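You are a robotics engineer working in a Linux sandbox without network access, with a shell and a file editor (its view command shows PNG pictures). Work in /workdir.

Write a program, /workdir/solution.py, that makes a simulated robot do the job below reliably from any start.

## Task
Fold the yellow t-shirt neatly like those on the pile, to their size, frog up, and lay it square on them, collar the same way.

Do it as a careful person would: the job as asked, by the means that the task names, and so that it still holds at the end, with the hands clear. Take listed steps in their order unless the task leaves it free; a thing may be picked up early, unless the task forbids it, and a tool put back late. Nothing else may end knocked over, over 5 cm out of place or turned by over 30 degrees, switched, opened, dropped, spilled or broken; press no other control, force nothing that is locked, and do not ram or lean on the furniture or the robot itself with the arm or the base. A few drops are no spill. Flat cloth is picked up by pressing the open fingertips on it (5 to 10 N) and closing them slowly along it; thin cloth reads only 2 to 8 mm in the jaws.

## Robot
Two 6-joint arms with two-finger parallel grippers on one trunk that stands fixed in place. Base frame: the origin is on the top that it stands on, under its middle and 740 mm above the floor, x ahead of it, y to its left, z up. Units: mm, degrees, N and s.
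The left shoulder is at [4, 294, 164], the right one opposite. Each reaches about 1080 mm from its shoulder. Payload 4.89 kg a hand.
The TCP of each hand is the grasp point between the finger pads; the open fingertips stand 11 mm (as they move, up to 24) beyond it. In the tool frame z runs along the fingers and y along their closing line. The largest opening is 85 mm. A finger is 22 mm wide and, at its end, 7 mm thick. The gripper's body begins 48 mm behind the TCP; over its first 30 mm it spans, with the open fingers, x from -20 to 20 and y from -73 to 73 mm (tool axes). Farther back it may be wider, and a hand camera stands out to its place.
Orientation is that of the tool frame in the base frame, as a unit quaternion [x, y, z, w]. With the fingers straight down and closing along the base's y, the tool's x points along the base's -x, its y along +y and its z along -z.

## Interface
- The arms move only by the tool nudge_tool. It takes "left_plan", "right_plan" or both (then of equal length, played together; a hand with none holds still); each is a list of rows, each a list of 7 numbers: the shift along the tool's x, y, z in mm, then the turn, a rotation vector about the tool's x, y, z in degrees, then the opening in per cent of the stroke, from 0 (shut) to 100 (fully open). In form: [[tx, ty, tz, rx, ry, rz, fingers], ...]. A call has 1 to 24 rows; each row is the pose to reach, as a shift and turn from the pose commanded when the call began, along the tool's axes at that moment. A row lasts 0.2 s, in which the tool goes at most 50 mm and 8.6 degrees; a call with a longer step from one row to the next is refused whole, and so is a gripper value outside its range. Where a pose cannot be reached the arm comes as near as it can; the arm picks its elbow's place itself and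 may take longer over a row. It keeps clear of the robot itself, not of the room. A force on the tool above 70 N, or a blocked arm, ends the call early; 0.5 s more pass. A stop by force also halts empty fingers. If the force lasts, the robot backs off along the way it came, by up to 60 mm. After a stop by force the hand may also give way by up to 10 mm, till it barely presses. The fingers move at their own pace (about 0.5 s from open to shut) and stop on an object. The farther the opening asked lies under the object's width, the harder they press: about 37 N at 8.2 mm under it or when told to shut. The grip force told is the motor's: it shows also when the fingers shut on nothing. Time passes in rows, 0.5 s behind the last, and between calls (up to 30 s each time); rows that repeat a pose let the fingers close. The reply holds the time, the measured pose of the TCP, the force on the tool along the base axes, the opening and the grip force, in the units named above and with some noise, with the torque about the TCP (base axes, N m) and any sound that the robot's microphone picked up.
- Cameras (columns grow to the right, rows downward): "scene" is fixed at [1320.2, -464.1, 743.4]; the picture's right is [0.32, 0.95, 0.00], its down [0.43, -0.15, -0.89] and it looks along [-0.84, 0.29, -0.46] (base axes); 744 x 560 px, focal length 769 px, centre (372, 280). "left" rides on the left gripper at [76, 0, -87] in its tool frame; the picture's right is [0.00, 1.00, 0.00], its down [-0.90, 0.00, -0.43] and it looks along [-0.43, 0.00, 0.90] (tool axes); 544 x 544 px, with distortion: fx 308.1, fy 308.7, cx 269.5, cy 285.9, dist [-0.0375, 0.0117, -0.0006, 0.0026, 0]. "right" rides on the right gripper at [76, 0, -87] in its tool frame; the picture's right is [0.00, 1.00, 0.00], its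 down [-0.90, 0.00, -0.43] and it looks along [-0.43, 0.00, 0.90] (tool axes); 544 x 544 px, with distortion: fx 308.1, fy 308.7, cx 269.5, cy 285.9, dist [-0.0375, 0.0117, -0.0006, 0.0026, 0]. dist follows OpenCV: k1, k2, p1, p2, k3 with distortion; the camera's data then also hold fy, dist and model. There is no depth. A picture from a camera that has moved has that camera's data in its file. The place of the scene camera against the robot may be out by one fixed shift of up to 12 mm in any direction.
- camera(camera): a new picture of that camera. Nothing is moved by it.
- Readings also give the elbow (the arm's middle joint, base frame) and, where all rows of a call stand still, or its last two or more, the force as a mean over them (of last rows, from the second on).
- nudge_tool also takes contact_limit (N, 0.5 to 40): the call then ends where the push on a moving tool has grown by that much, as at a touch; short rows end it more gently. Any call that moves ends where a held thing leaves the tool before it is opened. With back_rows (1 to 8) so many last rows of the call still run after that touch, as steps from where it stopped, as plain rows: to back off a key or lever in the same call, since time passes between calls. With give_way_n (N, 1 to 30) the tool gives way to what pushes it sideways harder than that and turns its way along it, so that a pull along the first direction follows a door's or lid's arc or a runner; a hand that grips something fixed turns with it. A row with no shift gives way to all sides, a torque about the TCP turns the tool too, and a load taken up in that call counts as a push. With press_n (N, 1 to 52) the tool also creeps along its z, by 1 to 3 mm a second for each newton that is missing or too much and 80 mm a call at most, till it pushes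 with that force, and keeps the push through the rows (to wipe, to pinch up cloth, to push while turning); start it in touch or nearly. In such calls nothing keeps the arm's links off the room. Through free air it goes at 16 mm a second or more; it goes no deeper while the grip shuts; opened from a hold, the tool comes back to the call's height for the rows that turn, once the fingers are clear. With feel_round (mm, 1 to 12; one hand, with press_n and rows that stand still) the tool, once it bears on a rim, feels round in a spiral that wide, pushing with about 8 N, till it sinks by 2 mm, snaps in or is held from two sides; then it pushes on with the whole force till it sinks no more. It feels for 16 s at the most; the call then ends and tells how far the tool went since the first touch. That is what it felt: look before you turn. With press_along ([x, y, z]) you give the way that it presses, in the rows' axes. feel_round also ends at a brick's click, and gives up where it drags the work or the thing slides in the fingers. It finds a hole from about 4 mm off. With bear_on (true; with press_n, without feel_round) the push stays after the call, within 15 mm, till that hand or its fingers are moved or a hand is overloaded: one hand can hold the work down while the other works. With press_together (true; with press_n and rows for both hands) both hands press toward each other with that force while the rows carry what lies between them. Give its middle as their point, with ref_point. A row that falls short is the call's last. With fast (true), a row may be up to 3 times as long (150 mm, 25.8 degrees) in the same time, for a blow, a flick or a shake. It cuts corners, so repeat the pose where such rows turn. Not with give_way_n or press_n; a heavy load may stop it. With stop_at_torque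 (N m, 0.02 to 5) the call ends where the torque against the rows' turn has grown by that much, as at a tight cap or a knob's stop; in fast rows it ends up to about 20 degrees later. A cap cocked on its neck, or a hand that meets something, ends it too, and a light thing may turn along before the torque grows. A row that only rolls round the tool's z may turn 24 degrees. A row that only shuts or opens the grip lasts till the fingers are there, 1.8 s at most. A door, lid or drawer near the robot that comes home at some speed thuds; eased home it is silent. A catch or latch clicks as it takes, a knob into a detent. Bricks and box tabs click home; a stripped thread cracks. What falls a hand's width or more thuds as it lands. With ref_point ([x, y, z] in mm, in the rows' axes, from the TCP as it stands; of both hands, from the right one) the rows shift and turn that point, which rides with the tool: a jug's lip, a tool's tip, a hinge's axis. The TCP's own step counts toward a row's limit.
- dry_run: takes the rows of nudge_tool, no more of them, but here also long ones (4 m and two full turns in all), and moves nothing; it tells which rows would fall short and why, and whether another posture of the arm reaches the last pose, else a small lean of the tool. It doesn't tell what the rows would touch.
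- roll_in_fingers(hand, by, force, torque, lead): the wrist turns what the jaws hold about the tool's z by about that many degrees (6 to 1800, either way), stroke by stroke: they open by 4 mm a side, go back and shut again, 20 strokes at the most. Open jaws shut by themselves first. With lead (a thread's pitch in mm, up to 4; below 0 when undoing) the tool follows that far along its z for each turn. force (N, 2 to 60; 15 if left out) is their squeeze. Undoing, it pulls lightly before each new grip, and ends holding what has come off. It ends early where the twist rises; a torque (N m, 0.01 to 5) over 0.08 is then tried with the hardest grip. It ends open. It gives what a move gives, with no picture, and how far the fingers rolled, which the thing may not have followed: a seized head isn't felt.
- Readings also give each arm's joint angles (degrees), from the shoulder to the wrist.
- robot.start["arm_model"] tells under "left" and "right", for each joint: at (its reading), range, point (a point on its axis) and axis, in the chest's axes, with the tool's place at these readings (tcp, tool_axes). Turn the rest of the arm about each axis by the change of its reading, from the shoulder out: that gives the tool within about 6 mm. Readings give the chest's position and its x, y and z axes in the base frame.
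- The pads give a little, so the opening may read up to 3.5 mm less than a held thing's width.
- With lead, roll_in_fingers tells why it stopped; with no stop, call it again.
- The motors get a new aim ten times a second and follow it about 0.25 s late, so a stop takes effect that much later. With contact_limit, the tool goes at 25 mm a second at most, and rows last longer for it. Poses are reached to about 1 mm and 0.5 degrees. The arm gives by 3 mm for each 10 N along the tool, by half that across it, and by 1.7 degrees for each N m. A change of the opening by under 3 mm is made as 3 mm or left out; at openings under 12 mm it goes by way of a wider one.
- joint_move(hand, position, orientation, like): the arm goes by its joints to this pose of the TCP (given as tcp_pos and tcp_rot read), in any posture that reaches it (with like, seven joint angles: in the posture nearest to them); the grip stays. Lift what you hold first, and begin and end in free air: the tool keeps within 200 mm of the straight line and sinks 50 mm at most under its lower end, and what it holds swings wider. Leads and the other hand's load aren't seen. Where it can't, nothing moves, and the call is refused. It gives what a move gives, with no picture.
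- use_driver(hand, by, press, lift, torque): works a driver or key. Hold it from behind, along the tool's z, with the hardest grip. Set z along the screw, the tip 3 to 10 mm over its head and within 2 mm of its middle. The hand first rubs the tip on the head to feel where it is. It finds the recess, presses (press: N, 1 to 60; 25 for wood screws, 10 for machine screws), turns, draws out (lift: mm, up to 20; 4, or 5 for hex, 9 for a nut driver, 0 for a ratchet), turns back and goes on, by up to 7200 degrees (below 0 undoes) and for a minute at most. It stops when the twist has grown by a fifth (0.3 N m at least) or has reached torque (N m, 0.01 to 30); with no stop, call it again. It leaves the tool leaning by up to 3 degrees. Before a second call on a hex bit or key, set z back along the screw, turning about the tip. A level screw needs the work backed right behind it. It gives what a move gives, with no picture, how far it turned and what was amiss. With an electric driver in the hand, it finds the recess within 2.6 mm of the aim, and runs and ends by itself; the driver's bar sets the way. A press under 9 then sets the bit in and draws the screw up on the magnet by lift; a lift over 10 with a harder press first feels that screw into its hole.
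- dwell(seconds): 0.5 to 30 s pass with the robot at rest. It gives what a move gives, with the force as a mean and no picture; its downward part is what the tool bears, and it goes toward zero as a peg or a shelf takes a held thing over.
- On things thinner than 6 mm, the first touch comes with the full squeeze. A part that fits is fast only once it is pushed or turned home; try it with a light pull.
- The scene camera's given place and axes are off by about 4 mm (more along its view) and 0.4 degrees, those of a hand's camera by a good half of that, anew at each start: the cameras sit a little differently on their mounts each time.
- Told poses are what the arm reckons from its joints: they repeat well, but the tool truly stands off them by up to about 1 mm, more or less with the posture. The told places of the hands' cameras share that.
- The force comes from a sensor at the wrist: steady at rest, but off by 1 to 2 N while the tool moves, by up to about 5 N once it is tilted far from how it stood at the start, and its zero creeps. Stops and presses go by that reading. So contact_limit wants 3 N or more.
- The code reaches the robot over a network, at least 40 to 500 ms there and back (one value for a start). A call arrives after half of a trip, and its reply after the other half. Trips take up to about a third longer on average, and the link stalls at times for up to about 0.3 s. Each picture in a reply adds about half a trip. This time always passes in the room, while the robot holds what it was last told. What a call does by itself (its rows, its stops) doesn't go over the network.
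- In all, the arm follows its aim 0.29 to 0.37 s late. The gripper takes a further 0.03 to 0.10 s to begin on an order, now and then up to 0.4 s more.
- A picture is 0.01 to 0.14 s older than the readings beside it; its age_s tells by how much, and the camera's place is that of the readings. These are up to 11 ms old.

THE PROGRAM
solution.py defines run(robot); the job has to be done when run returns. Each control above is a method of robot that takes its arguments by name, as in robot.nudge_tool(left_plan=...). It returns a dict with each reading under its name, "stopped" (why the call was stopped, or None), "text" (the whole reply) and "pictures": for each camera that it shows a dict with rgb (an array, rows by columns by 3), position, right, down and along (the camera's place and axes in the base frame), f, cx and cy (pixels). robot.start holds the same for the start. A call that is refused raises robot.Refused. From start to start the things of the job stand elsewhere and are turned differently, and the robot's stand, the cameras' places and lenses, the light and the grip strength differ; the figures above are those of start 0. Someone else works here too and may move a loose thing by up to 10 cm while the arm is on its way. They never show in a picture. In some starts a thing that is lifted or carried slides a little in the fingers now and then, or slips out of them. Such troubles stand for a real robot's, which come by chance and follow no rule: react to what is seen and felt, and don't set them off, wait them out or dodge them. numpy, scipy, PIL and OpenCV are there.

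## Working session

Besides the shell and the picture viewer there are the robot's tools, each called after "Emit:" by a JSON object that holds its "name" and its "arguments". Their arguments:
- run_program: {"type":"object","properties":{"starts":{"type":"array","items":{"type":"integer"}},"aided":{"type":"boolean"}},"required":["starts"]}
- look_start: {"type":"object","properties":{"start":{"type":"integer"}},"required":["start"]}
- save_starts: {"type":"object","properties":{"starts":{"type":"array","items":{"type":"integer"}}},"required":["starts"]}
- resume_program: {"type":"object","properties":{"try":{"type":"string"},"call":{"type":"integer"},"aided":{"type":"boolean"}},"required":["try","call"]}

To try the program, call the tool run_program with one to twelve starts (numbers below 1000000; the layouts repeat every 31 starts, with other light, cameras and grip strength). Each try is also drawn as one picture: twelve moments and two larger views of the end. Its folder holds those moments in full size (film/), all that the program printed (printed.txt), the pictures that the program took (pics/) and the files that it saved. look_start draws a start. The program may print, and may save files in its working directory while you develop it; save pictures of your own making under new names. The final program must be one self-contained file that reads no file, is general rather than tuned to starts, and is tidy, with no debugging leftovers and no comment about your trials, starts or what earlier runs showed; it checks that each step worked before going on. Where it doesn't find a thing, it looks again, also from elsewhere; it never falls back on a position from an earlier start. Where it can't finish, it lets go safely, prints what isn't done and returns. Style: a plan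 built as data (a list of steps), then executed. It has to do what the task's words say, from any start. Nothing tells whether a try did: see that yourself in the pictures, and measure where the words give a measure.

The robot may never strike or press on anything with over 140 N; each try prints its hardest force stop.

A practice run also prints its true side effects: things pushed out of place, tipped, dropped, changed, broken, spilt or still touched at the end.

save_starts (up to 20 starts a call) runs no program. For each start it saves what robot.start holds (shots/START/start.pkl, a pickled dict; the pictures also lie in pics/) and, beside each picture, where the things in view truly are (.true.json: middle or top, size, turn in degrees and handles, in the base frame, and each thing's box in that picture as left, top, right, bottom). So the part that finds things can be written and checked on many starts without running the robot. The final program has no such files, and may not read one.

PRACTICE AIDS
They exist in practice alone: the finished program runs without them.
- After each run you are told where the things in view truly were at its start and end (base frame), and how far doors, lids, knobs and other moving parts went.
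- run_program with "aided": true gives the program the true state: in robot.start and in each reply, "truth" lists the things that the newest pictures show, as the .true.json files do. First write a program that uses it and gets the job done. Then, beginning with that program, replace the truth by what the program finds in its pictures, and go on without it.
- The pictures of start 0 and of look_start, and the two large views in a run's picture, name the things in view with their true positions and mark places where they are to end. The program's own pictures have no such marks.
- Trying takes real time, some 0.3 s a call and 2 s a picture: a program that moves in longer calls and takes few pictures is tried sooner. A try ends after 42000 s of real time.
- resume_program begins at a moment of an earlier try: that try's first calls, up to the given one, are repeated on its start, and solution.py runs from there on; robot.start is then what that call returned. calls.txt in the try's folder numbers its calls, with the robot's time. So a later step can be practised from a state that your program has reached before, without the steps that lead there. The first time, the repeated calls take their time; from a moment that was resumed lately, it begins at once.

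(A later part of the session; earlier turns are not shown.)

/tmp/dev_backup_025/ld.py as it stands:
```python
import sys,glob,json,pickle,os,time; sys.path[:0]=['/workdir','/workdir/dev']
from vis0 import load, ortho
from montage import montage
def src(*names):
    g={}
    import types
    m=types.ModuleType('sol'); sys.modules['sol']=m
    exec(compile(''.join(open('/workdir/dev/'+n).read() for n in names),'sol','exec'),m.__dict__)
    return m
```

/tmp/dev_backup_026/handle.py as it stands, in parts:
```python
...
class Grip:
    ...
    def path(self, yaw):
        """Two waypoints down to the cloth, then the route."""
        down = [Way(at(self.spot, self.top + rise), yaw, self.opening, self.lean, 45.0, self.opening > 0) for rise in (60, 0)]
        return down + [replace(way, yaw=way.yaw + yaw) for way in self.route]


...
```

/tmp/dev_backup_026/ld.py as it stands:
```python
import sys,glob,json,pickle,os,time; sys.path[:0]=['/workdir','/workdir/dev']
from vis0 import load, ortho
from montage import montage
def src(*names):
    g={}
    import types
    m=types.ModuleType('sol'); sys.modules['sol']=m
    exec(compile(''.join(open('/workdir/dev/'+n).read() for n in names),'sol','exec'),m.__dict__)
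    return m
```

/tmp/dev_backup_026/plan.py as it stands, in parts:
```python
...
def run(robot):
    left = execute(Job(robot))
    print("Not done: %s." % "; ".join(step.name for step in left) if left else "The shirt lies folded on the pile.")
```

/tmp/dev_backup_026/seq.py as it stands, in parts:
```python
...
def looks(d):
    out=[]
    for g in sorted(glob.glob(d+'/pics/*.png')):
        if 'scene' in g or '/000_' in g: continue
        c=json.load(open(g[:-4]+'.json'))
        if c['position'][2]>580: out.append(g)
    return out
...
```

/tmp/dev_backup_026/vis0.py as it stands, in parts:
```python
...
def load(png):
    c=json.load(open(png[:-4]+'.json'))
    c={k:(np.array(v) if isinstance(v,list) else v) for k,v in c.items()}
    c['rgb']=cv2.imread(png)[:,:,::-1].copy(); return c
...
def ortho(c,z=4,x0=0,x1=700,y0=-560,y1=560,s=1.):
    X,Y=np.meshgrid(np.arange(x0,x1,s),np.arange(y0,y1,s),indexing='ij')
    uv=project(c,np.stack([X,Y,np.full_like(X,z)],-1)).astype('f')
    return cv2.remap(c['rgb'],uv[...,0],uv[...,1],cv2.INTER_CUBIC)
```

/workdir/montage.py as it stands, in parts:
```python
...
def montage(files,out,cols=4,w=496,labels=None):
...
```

```bash
cd /workdir; cmp solution.py dev/final_027.py && echo same; for s in 251 255 256; do echo == $s; cat runs/027_start$s/printed.txt | tail -3; ls runs/027_start$s; done; cat dev/seq.py; cat dev/onpile.py
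```

```text
same
== 251
Not done: spread the shirt face down; fold in the first side; fold in the second side; fold the hem up to the shoulders; turn the shirt over onto the pile; smooth and square it on the pile.
calls.txt
film
film.png
pics
printed.txt
solution.py
== 255
Not done: smooth and square it on the pile.
calls.txt
film
film.png
pics
printed.txt
solution.py
== 256
Not done: spread the shirt face down; fold in the first side; fold in the second side; fold the hem up to the shoulders; turn the shirt over onto the pile; smooth and square it on the pile.
calls.txt
film
film.png
pics
printed.txt
solution.py
# seq.py cols runs[:from[:to]]... : ortho views of the shirt camera at every look, with the move that followed
import sys,re; sys.path.insert(0,'/workdir/dev')
from ld import *
import numpy as np, cv2
def looks(d):
    out=[]
    for g in sorted(glob.glob(d+'/pics/*.png')):
        if 'scene' in g or '/000_' in g: continue
        c=json.load(open(g[:-4]+'.json'))
        if c['position'][2]>580: out.append(g)
    return out
def marks(d):
    m={}; n=0
    for l in open(d+'/log.txt'):
        r=re.match(r'#(\d+) pic',l)
        if r: n=int(r[1]); m[n]=dict(t='',g=[])
        elif not n: continue
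        elif l.startswith('MOVE'): m[n]['t']+=' '+l[5:].strip()
        elif l.startswith('STEP') and 'spread' not in l: m[n]['t']+=' '+l[5:].strip().replace('fold ','').replace('in the ','')[:14]
        elif l.startswith('face up True'): m[n]['t']+=' FLIP'
        elif l.startswith('setback'): m[n]['t']+=' !'
        elif l.startswith('take'): m[n]['g']+=[(float(a),float(b),float(c)) for a,b,c in re.findall(r'array\(\[ *(-?[\d.]+) *, *(-?[\d.]+) *\]\), (-?\d+)',l)]
    ks=sorted(m); P=allpics(d); out={}
    for i,(k,g) in enumerate(zip(ks,P)): out[g]=m[k]
    L=looks(d); last=None
    for g in P:
        if g in L: last=g
        elif last and g in out: out[last]=dict(t=out[last]['t']+out[g]['t'],g=out[last]['g']+out[g]['g'])
    return out
def allpics(d): return [g for g in sorted(glob.glob(d+'/pics/*.png')) if '/000_' not in g]
if __name__=='__main__':
    cols=int(sys.argv[1]); ims=[];lab=[]
    for d in sys.argv[2:]:
        d,*r=d.split(':'); L=looks(d); M=marks(d)
        if r: L=L[int(r[0]):int(r[1]) if len(r)>1 else None]
        for g in L:
            c=load(g); y0=-460 if c['position'][1]<0 else -300
            im=ortho(c,x0=70,x1=690,y0=y0,y1=y0+760,s=2)[:,:,::-1].copy(); k=M.get(g,dict(t='',g=[]))
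            for x,y,yaw in k['g']:
                h=19.5*np.array([-np.sin(np.radians(yaw)),np.cos(np.radians(yaw))]); P=lambda q:(int((q[1]-y0)/2),int((q[0]-70)/2))
                cv2.line(im,P([x,y]-h),P([x,y]+h),(255,0,0),2)
            ims.append(im); lab.append(d.split('start')[1]+'/'+os.path.basename(g)[:3]+k['t'])
        while len(ims)%cols: ims.append(np.zeros_like(ims[0])); lab.append('')
    montage(ims,'/workdir/view/a.png',cols,min(380,1960//cols),lab)
# onpile.py cols pic:x:y:angle:z ... : ortho in the pile's true frame with its nominal box
import sys; sys.path.insert(0,'/workdir/dev')
from ld import *
from vis0 import project
import numpy as np, cv2
S=src('core.py','vision.py')
def framed(g,x,y,ang,z,h=150,s=.5):
    c=load(g); b=S.Box(np.array([x,y]),ang,229,189)
    A,B=np.meshgrid(np.arange(h,-h,-s),np.arange(h,-h,-s),indexing='ij')
    uv=project(c,np.dstack([b.point(A,B),np.full_like(A,z)])).astype('f')
    im=cv2.remap(c['rgb'],uv[...,0],uv[...,1],cv2.INTER_CUBIC)[:,:,::-1].copy()
    for m,col in ((0,(255,0,0)),(25,(0,0,255)),(-25,(0,0,255))):
        cv2.rectangle(im,(int((h-94.5-m)/s),int((h-114.5-m)/s)),(int((h+94.5+m)/s),int((h+114.5+m)/s)),col,1)
    return im
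if __name__=='__main__':
    ims=[];lab=[]
    for a in sys.argv[2:]:
        g,*r=a.split(':'); ims.append(framed(g,*map(float,r))); lab.append(g[5:].replace('pics/',''))
    montage(ims,'view/a.png',int(sys.argv[1]),min(600,1950//int(sys.argv[1])),lab)
```

```bash
cd /workdir; cat > /tmp/ends27.py <<'E'
import glob,numpy as np,subprocess,sys,shutil
sys.path.insert(0,'/workdir/dev')
E={252:((323,287),(233,336,55),(309,293,72)),253:((382,278),(276,304,53),(371,276,87)),254:((286,322),(177,293,43),(280,315,112)),
255:((220,200),(153,262,56),(212,213,65)),257:((470,193),(362,196,43),(462,187,90)),258:((435,324),(337,299,54),(424,327,108)),
259:((420,332),(315,297,44),(400,327,103)),260:((303,-228),(403,-188,43),(318,-221,-69)),261:((437,220),(344,164,43),(428,215,122)),
262:((416,184),(311,205,46),(403,187,84))}
args=[]
for s,(m,n,p) in E.items():
    a=np.radians(p[2]+90); R=np.array([[np.cos(a),np.sin(a)],[-np.sin(a),np.cos(a)]])
    M=(np.array(m)-p[:2])@R.T; N=(np.array(n[:2])-p[:2])@R.T
    print(s,'middle',M.round(),'neck',N.round(),n[2])
    far='left' if p[1]>0 else 'right'
    g=sorted(glob.glob(f'runs/027_start{s}/pics/*_{far}.png'))[-1]
    args.append(f'{g}:{p[0]}:{p[1]}:{p[2]+90}:52')
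subprocess.run(['python3','dev/onpile.py','4']+args); shutil.copy('view/a.png','view/ends27.png')
from ld import *
import seq,os
for name,starts in (('f251',[251]),('f256',[256]),('f255',[255]),('redo27',[253,254,262])):
    ims=[];lab=[]
    for s in starts:
        for g in seq.looks(f'runs/027_start{s}'):
            c=load(g); y0=-460 if c['position'][1]<0 else -300
            ims.append(ortho(c,x0=70,x1=690,y0=y0,y1=y0+760,s=2)[:,:,::-1].copy()); lab.append(f'{s}/'+os.path.basename(g)[:3])
    montage(ims,f'view/{name}.png',9,216,lab)
E
python3 /tmp/ends27.py; for s in 251 252 253 254 255 256 257 258 259 260 261 262; do echo $s $(grep -ciE 'thud|left the tool|slip|leaves' runs/027_start$s/calls.txt); done; head -c 900 runs/027_start251/calls.txt
```

```text
252 middle [-15.   1.] neck [ 86. -17.] 55
253 middle [-11.  -3.] neck [ 96. -23.] 53
254 middle [-8. -4.] neck [104. -18.] 43
255 middle [-13.   8.] neck [ 74. -19.] 56
257 middle [-8. -6.] neck [100.  -9.] 43
258 middle [-10.   6.] neck [91. -0.] 54
259 middle [-21.  -0.] neck [90. 10.] 44
260 middle [-17.  -1.] neck [91.  0.] 43
261 middle [-10.   1.] neck [98. -1.] 43
262 middle [-13.   2.] neck [93. -8.] 46
251 0
252 0
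253 0
254 0
255 0
256 0
257 0
258 0
259 0
260 0
261 0
262 0
1 2.5 s nudge_tool
2 3.0 s camera
3 3.7 s camera
4 6.0 s nudge_tool
5 6.4 s camera
6 7.1 s camera
7 11.9 s nudge_tool
8 14.6 s nudge_tool
9 17.2 s nudge_tool
10 21.0 s nudge_tool
11 24.6 s nudge_tool
12 28.4 s nudge_tool
13 31.8 s nudge_tool
14 32.2 s camera
15 33.1 s camera
16 39.3 s nudge_tool
17 41.9 s nudge_tool
18 44.6 s nudge_tool
19 47.3 s nudge_tool
20 50.0 s nudge_tool
21 52.8 s nudge_tool
22 55.9 s nudge_tool
23 58.9 s nudge_tool
24 63.2 s nudge_tool
25 63.8 s camera
26 64.7 s camera
27 71.3 s nudge_tool
28 73.9 s nudge_tool
29 75.9 s nudge_tool
30 79.9 s nudge_tool
31 83.4 s nudge_tool
32 87.0 s nudge_tool
33 90.7 s nudge_tool
34 91.1 s camera
35 91.9 s camera
36 98.9 s nudge_tool
37 101.5 s nudge_tool
38 103.5 s nudge_tool
39 106.5 s nudge_tool
40 109.3 s nudge_tool
41 111.8 s nudge_tool
42 115.1 s nudge_tool
43 118.3 s nudge_tool
44 122.3 s nudge_tool
45 122.7 s camera
46 12
```

View /workdir/view/ends27.png

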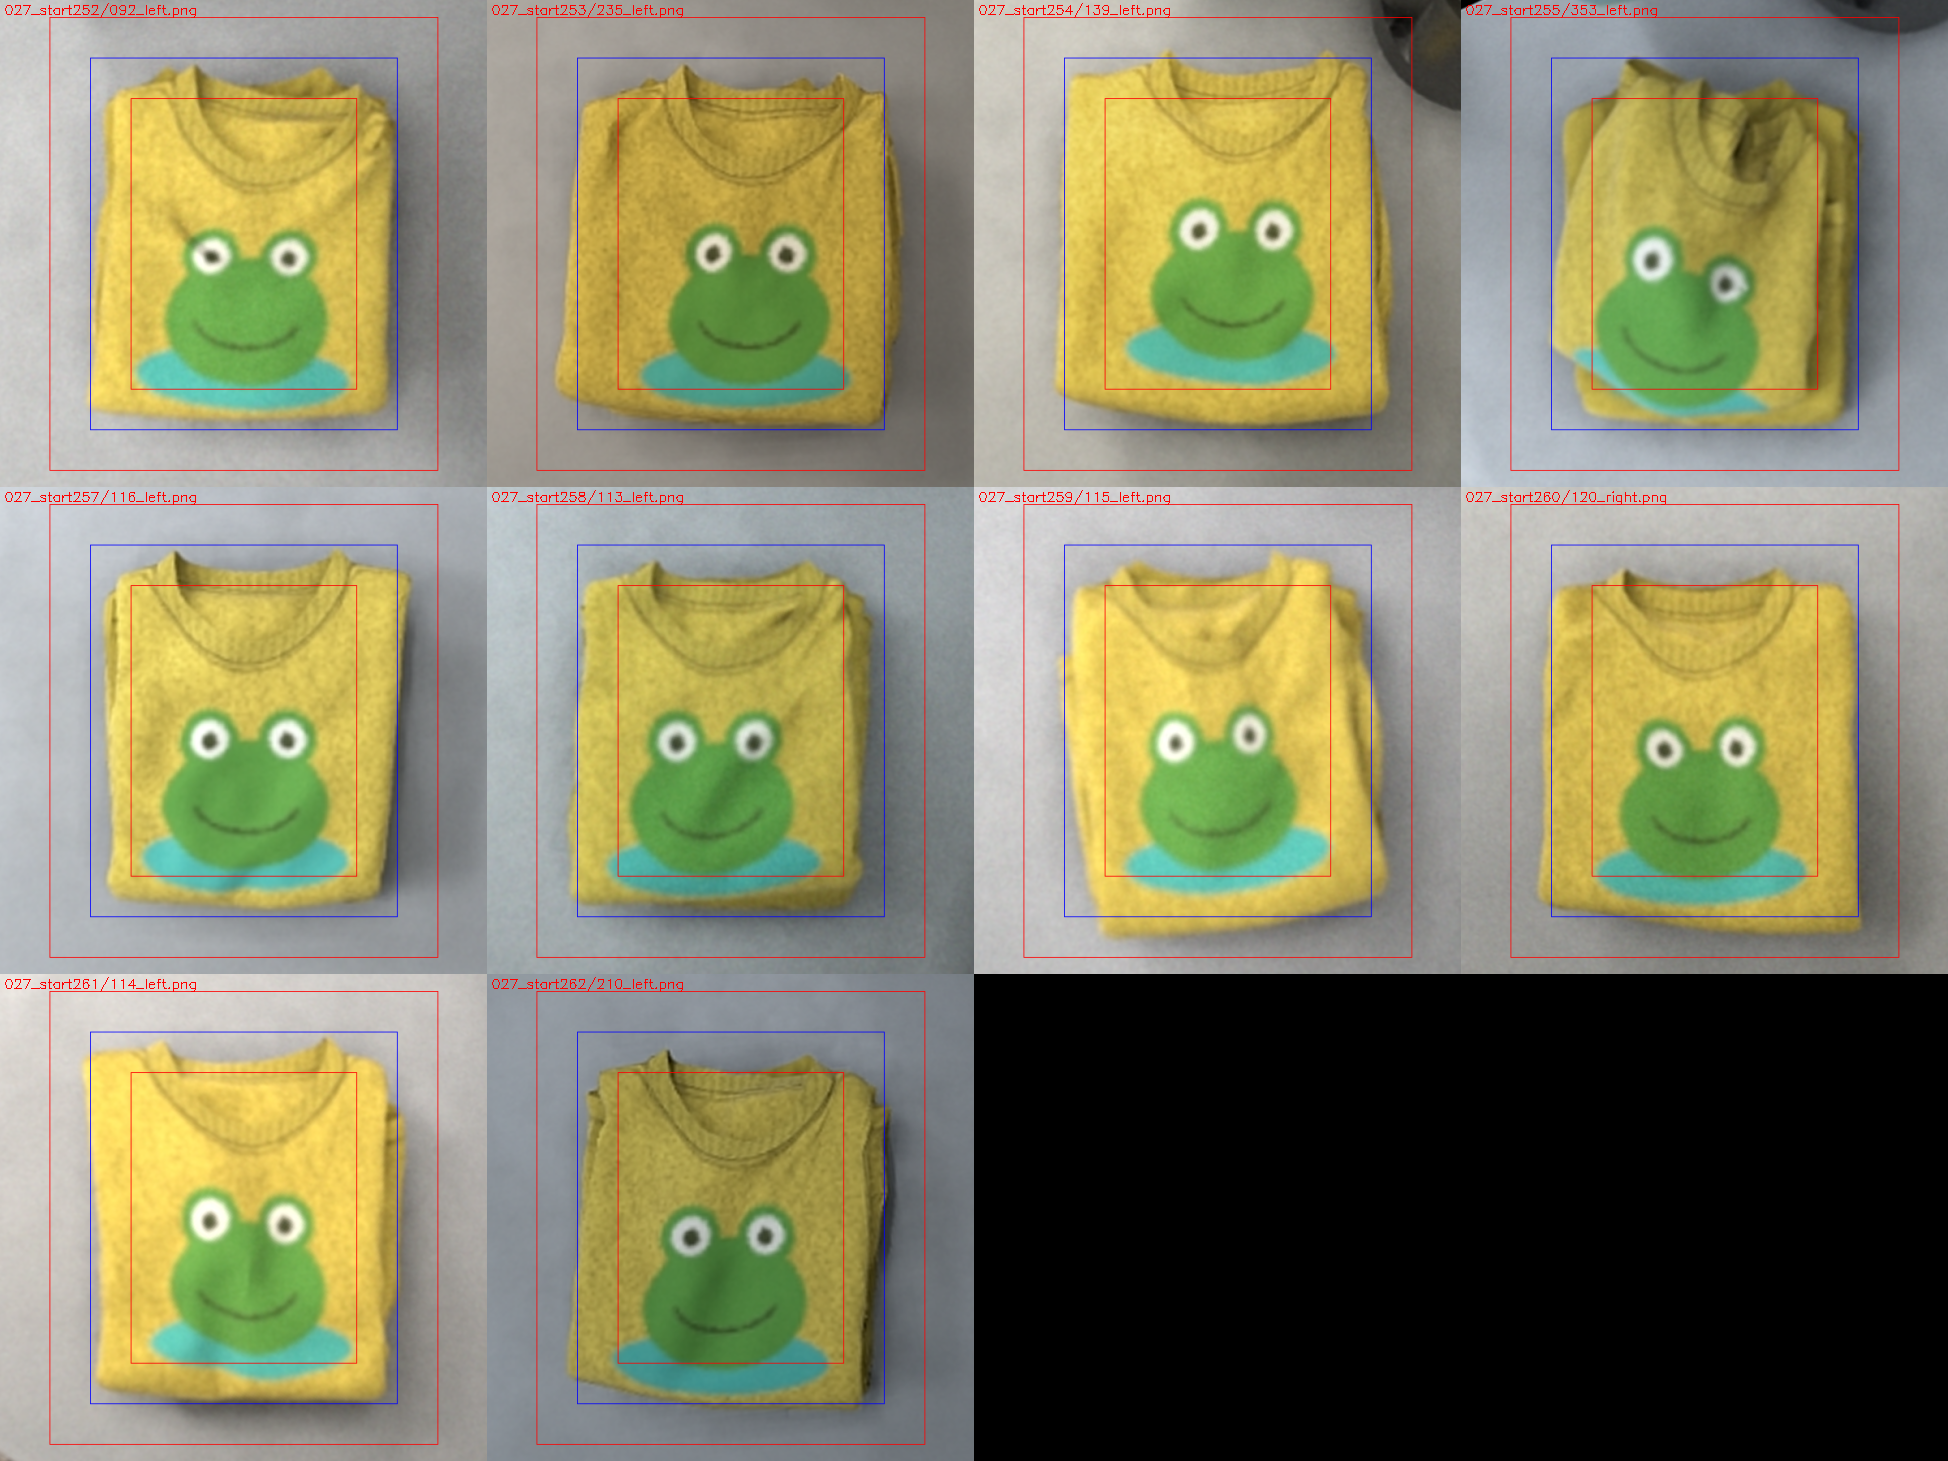

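View /workdir/view/f251.png

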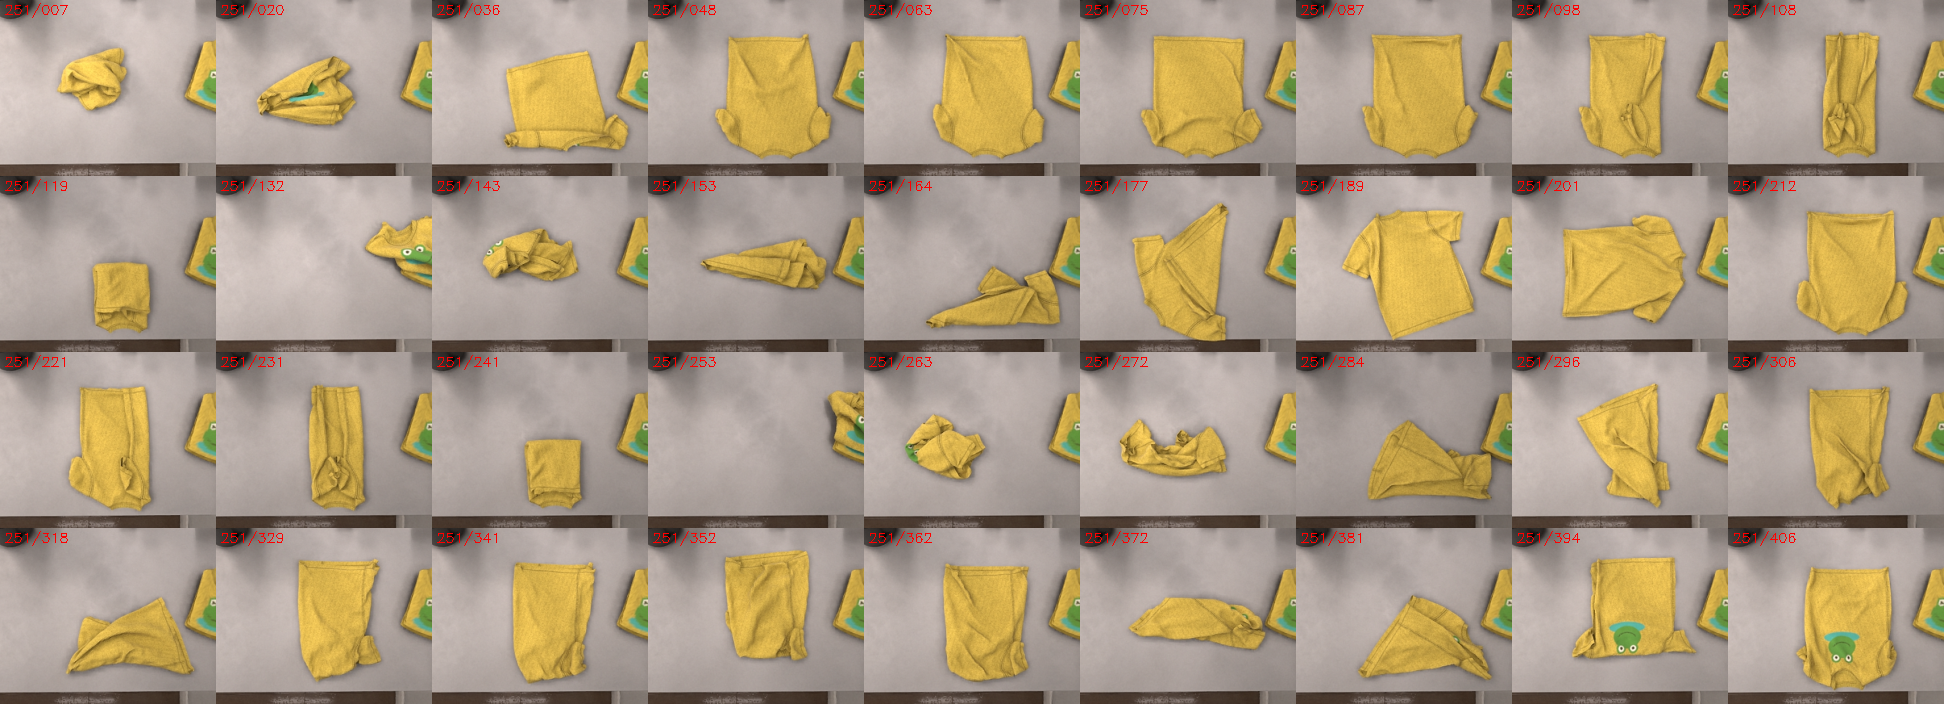

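View /workdir/view/f256.png

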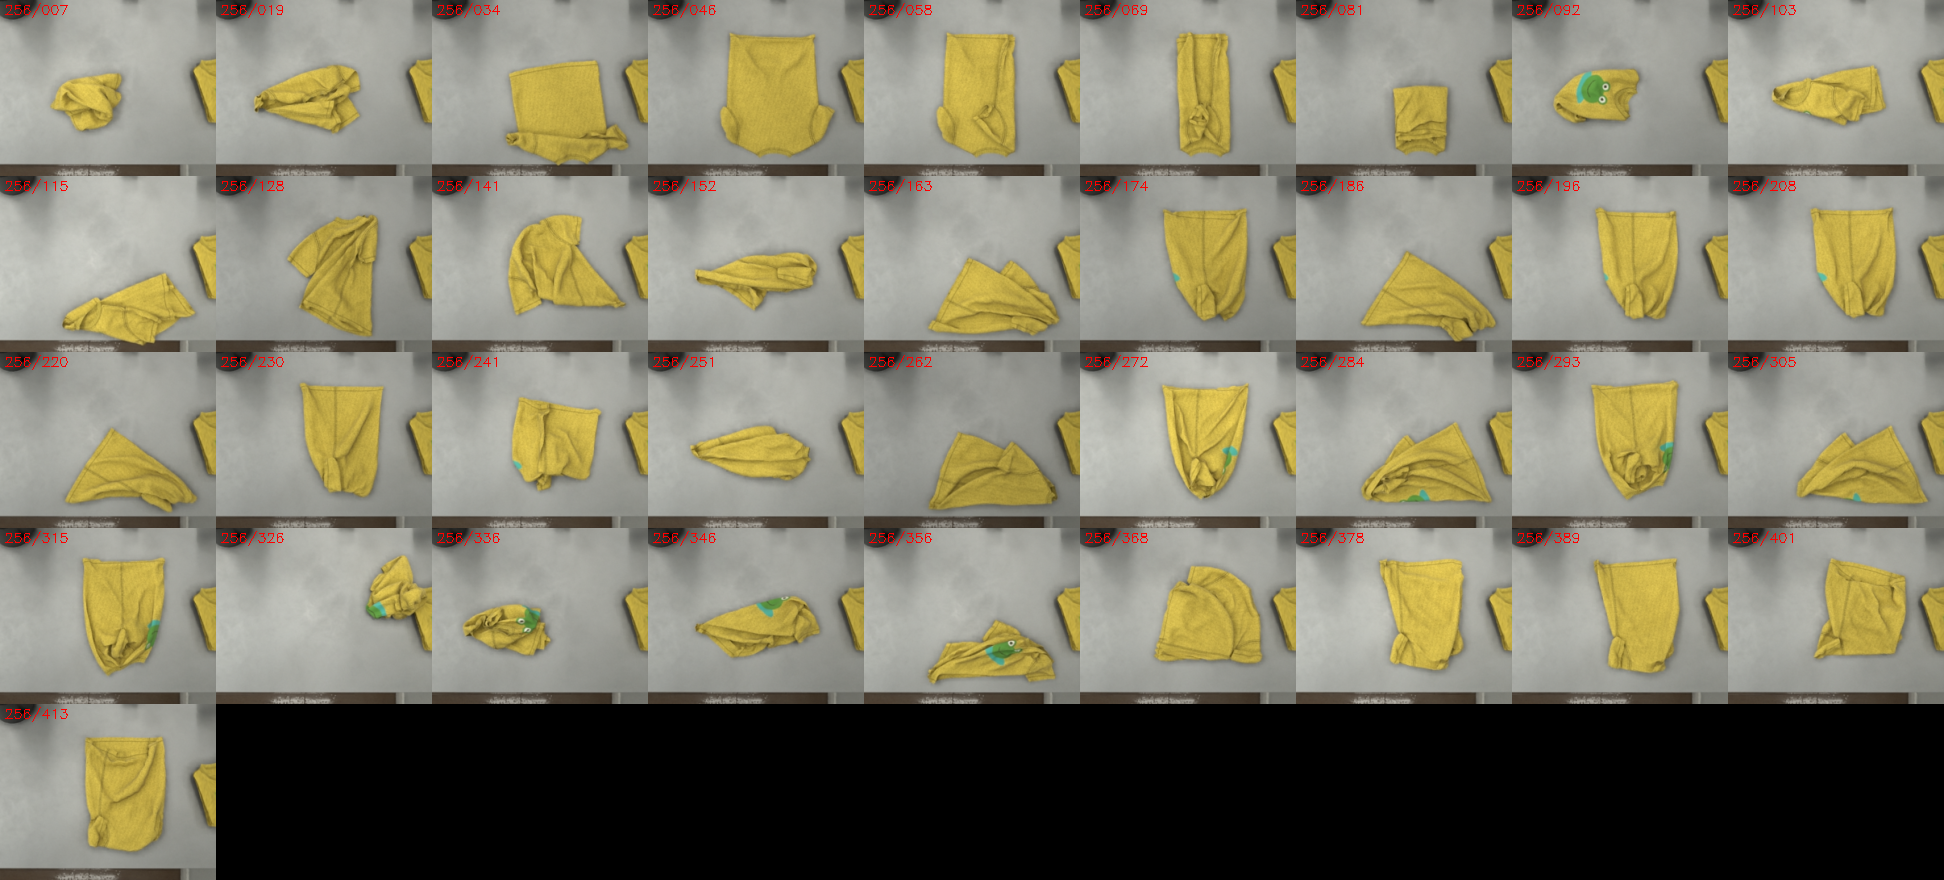

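View /workdir/view/f255.png

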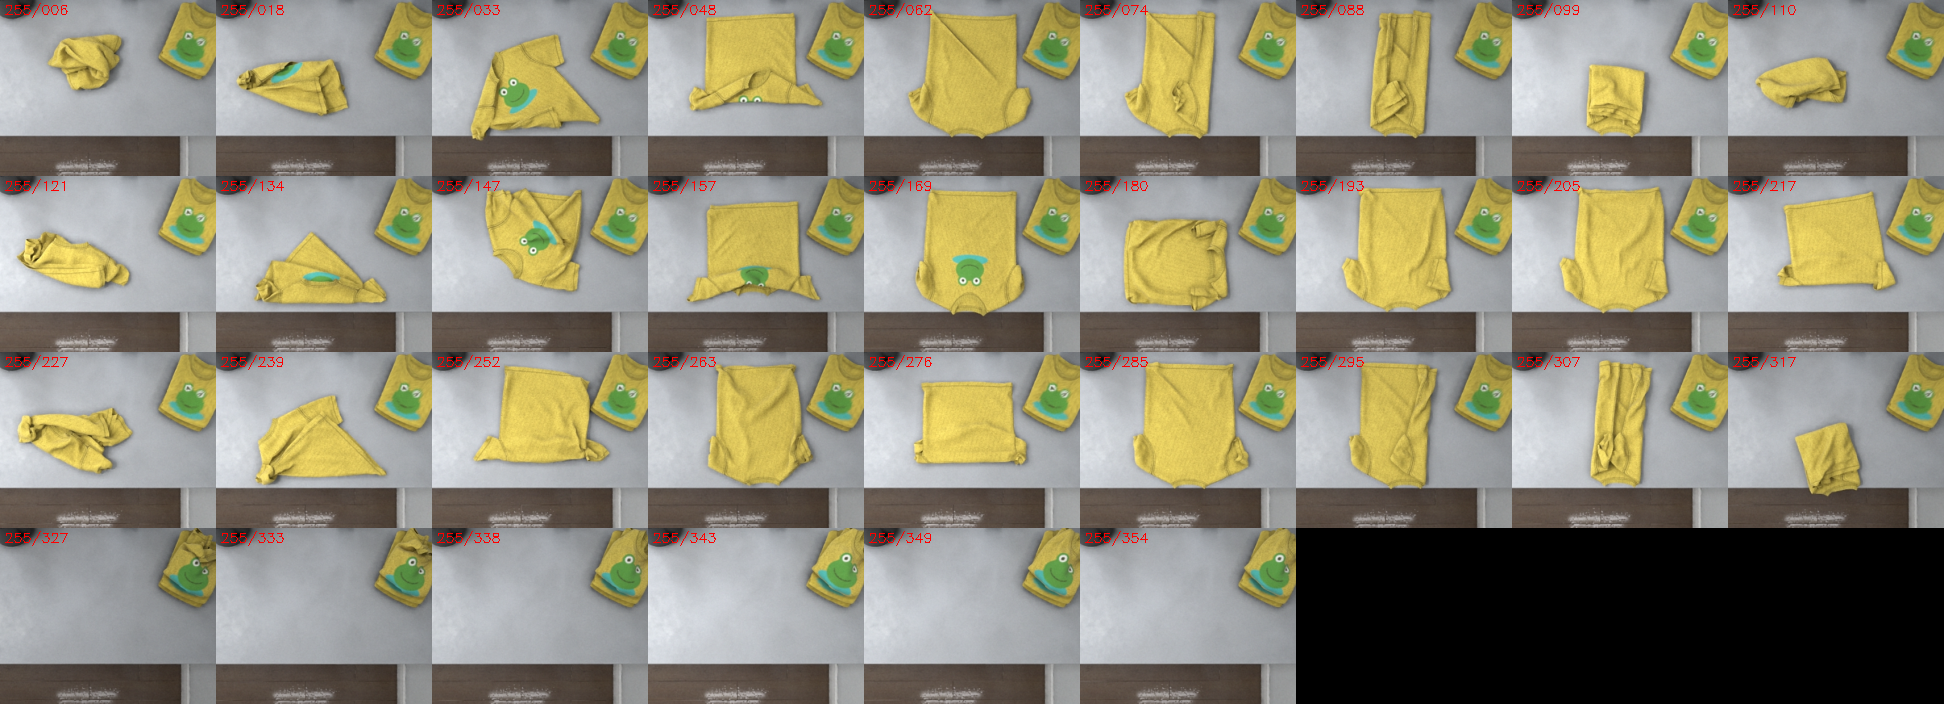

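View /workdir/view/redo27.png

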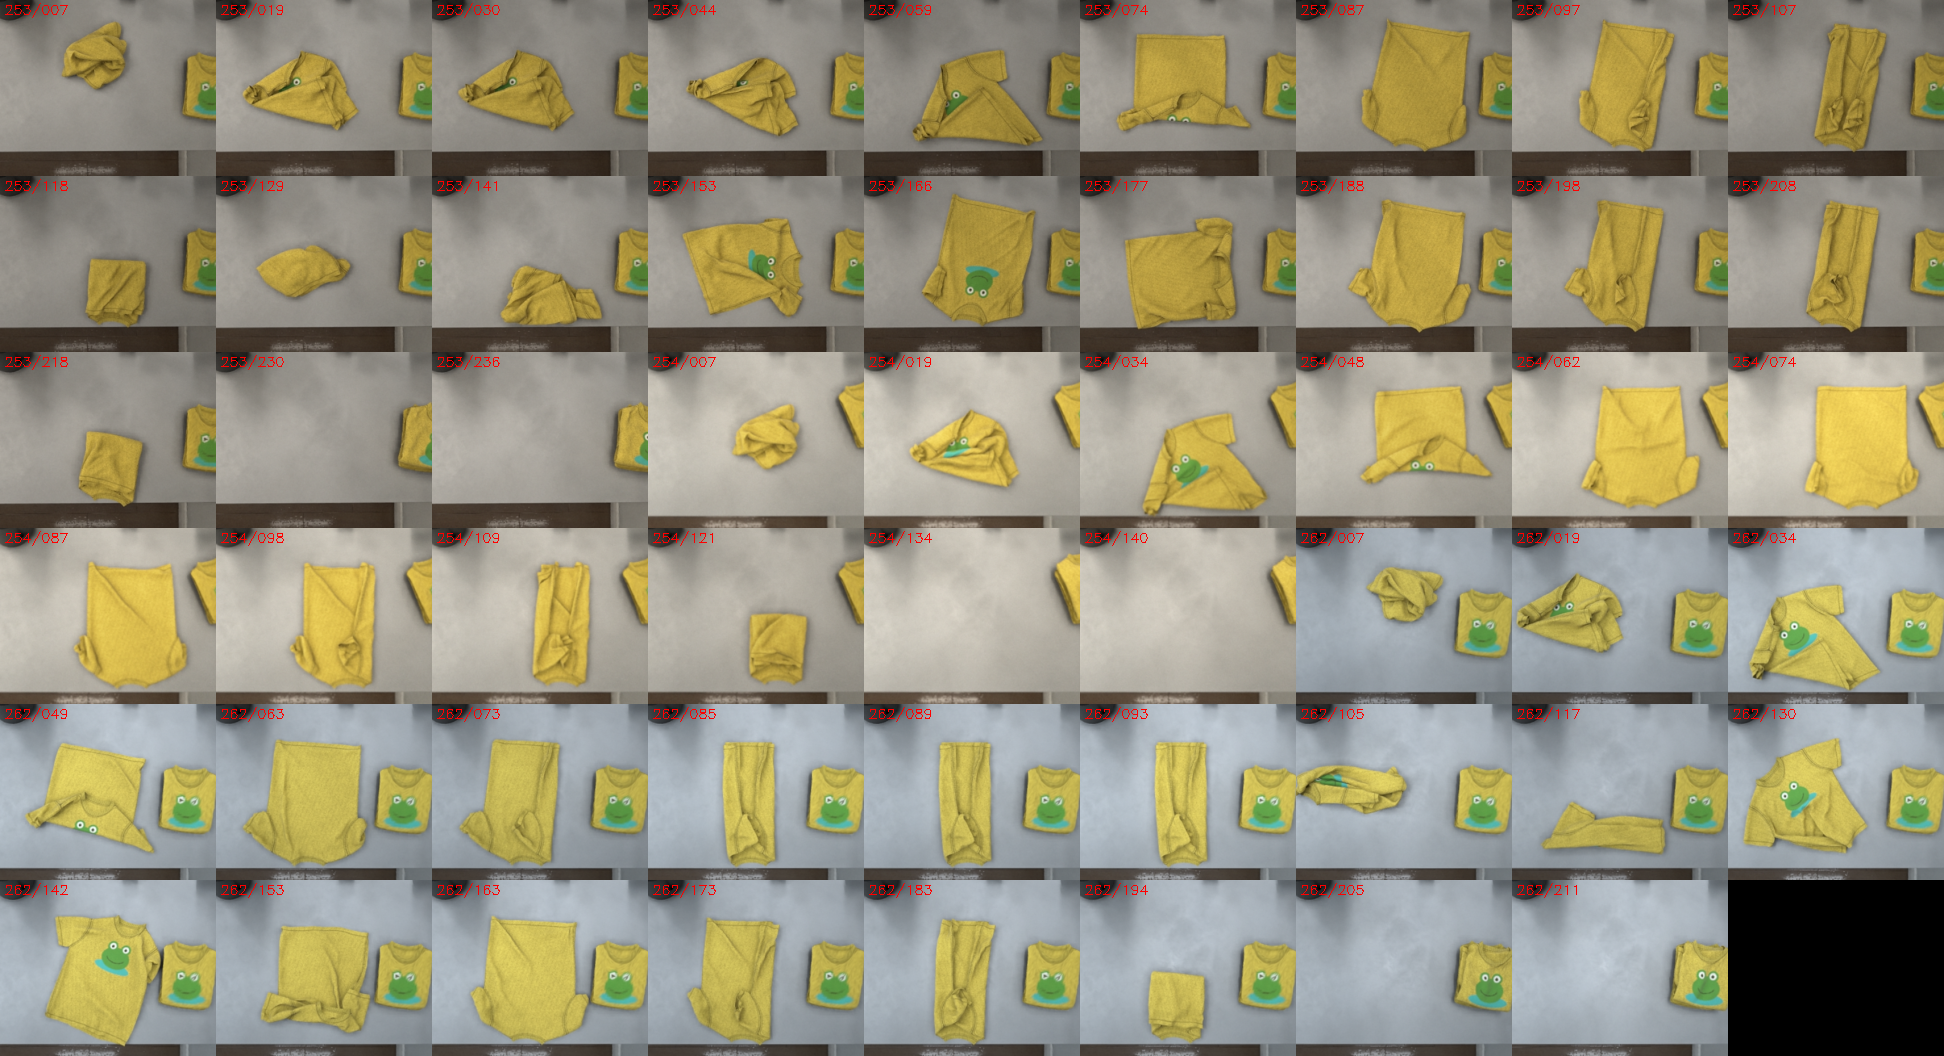

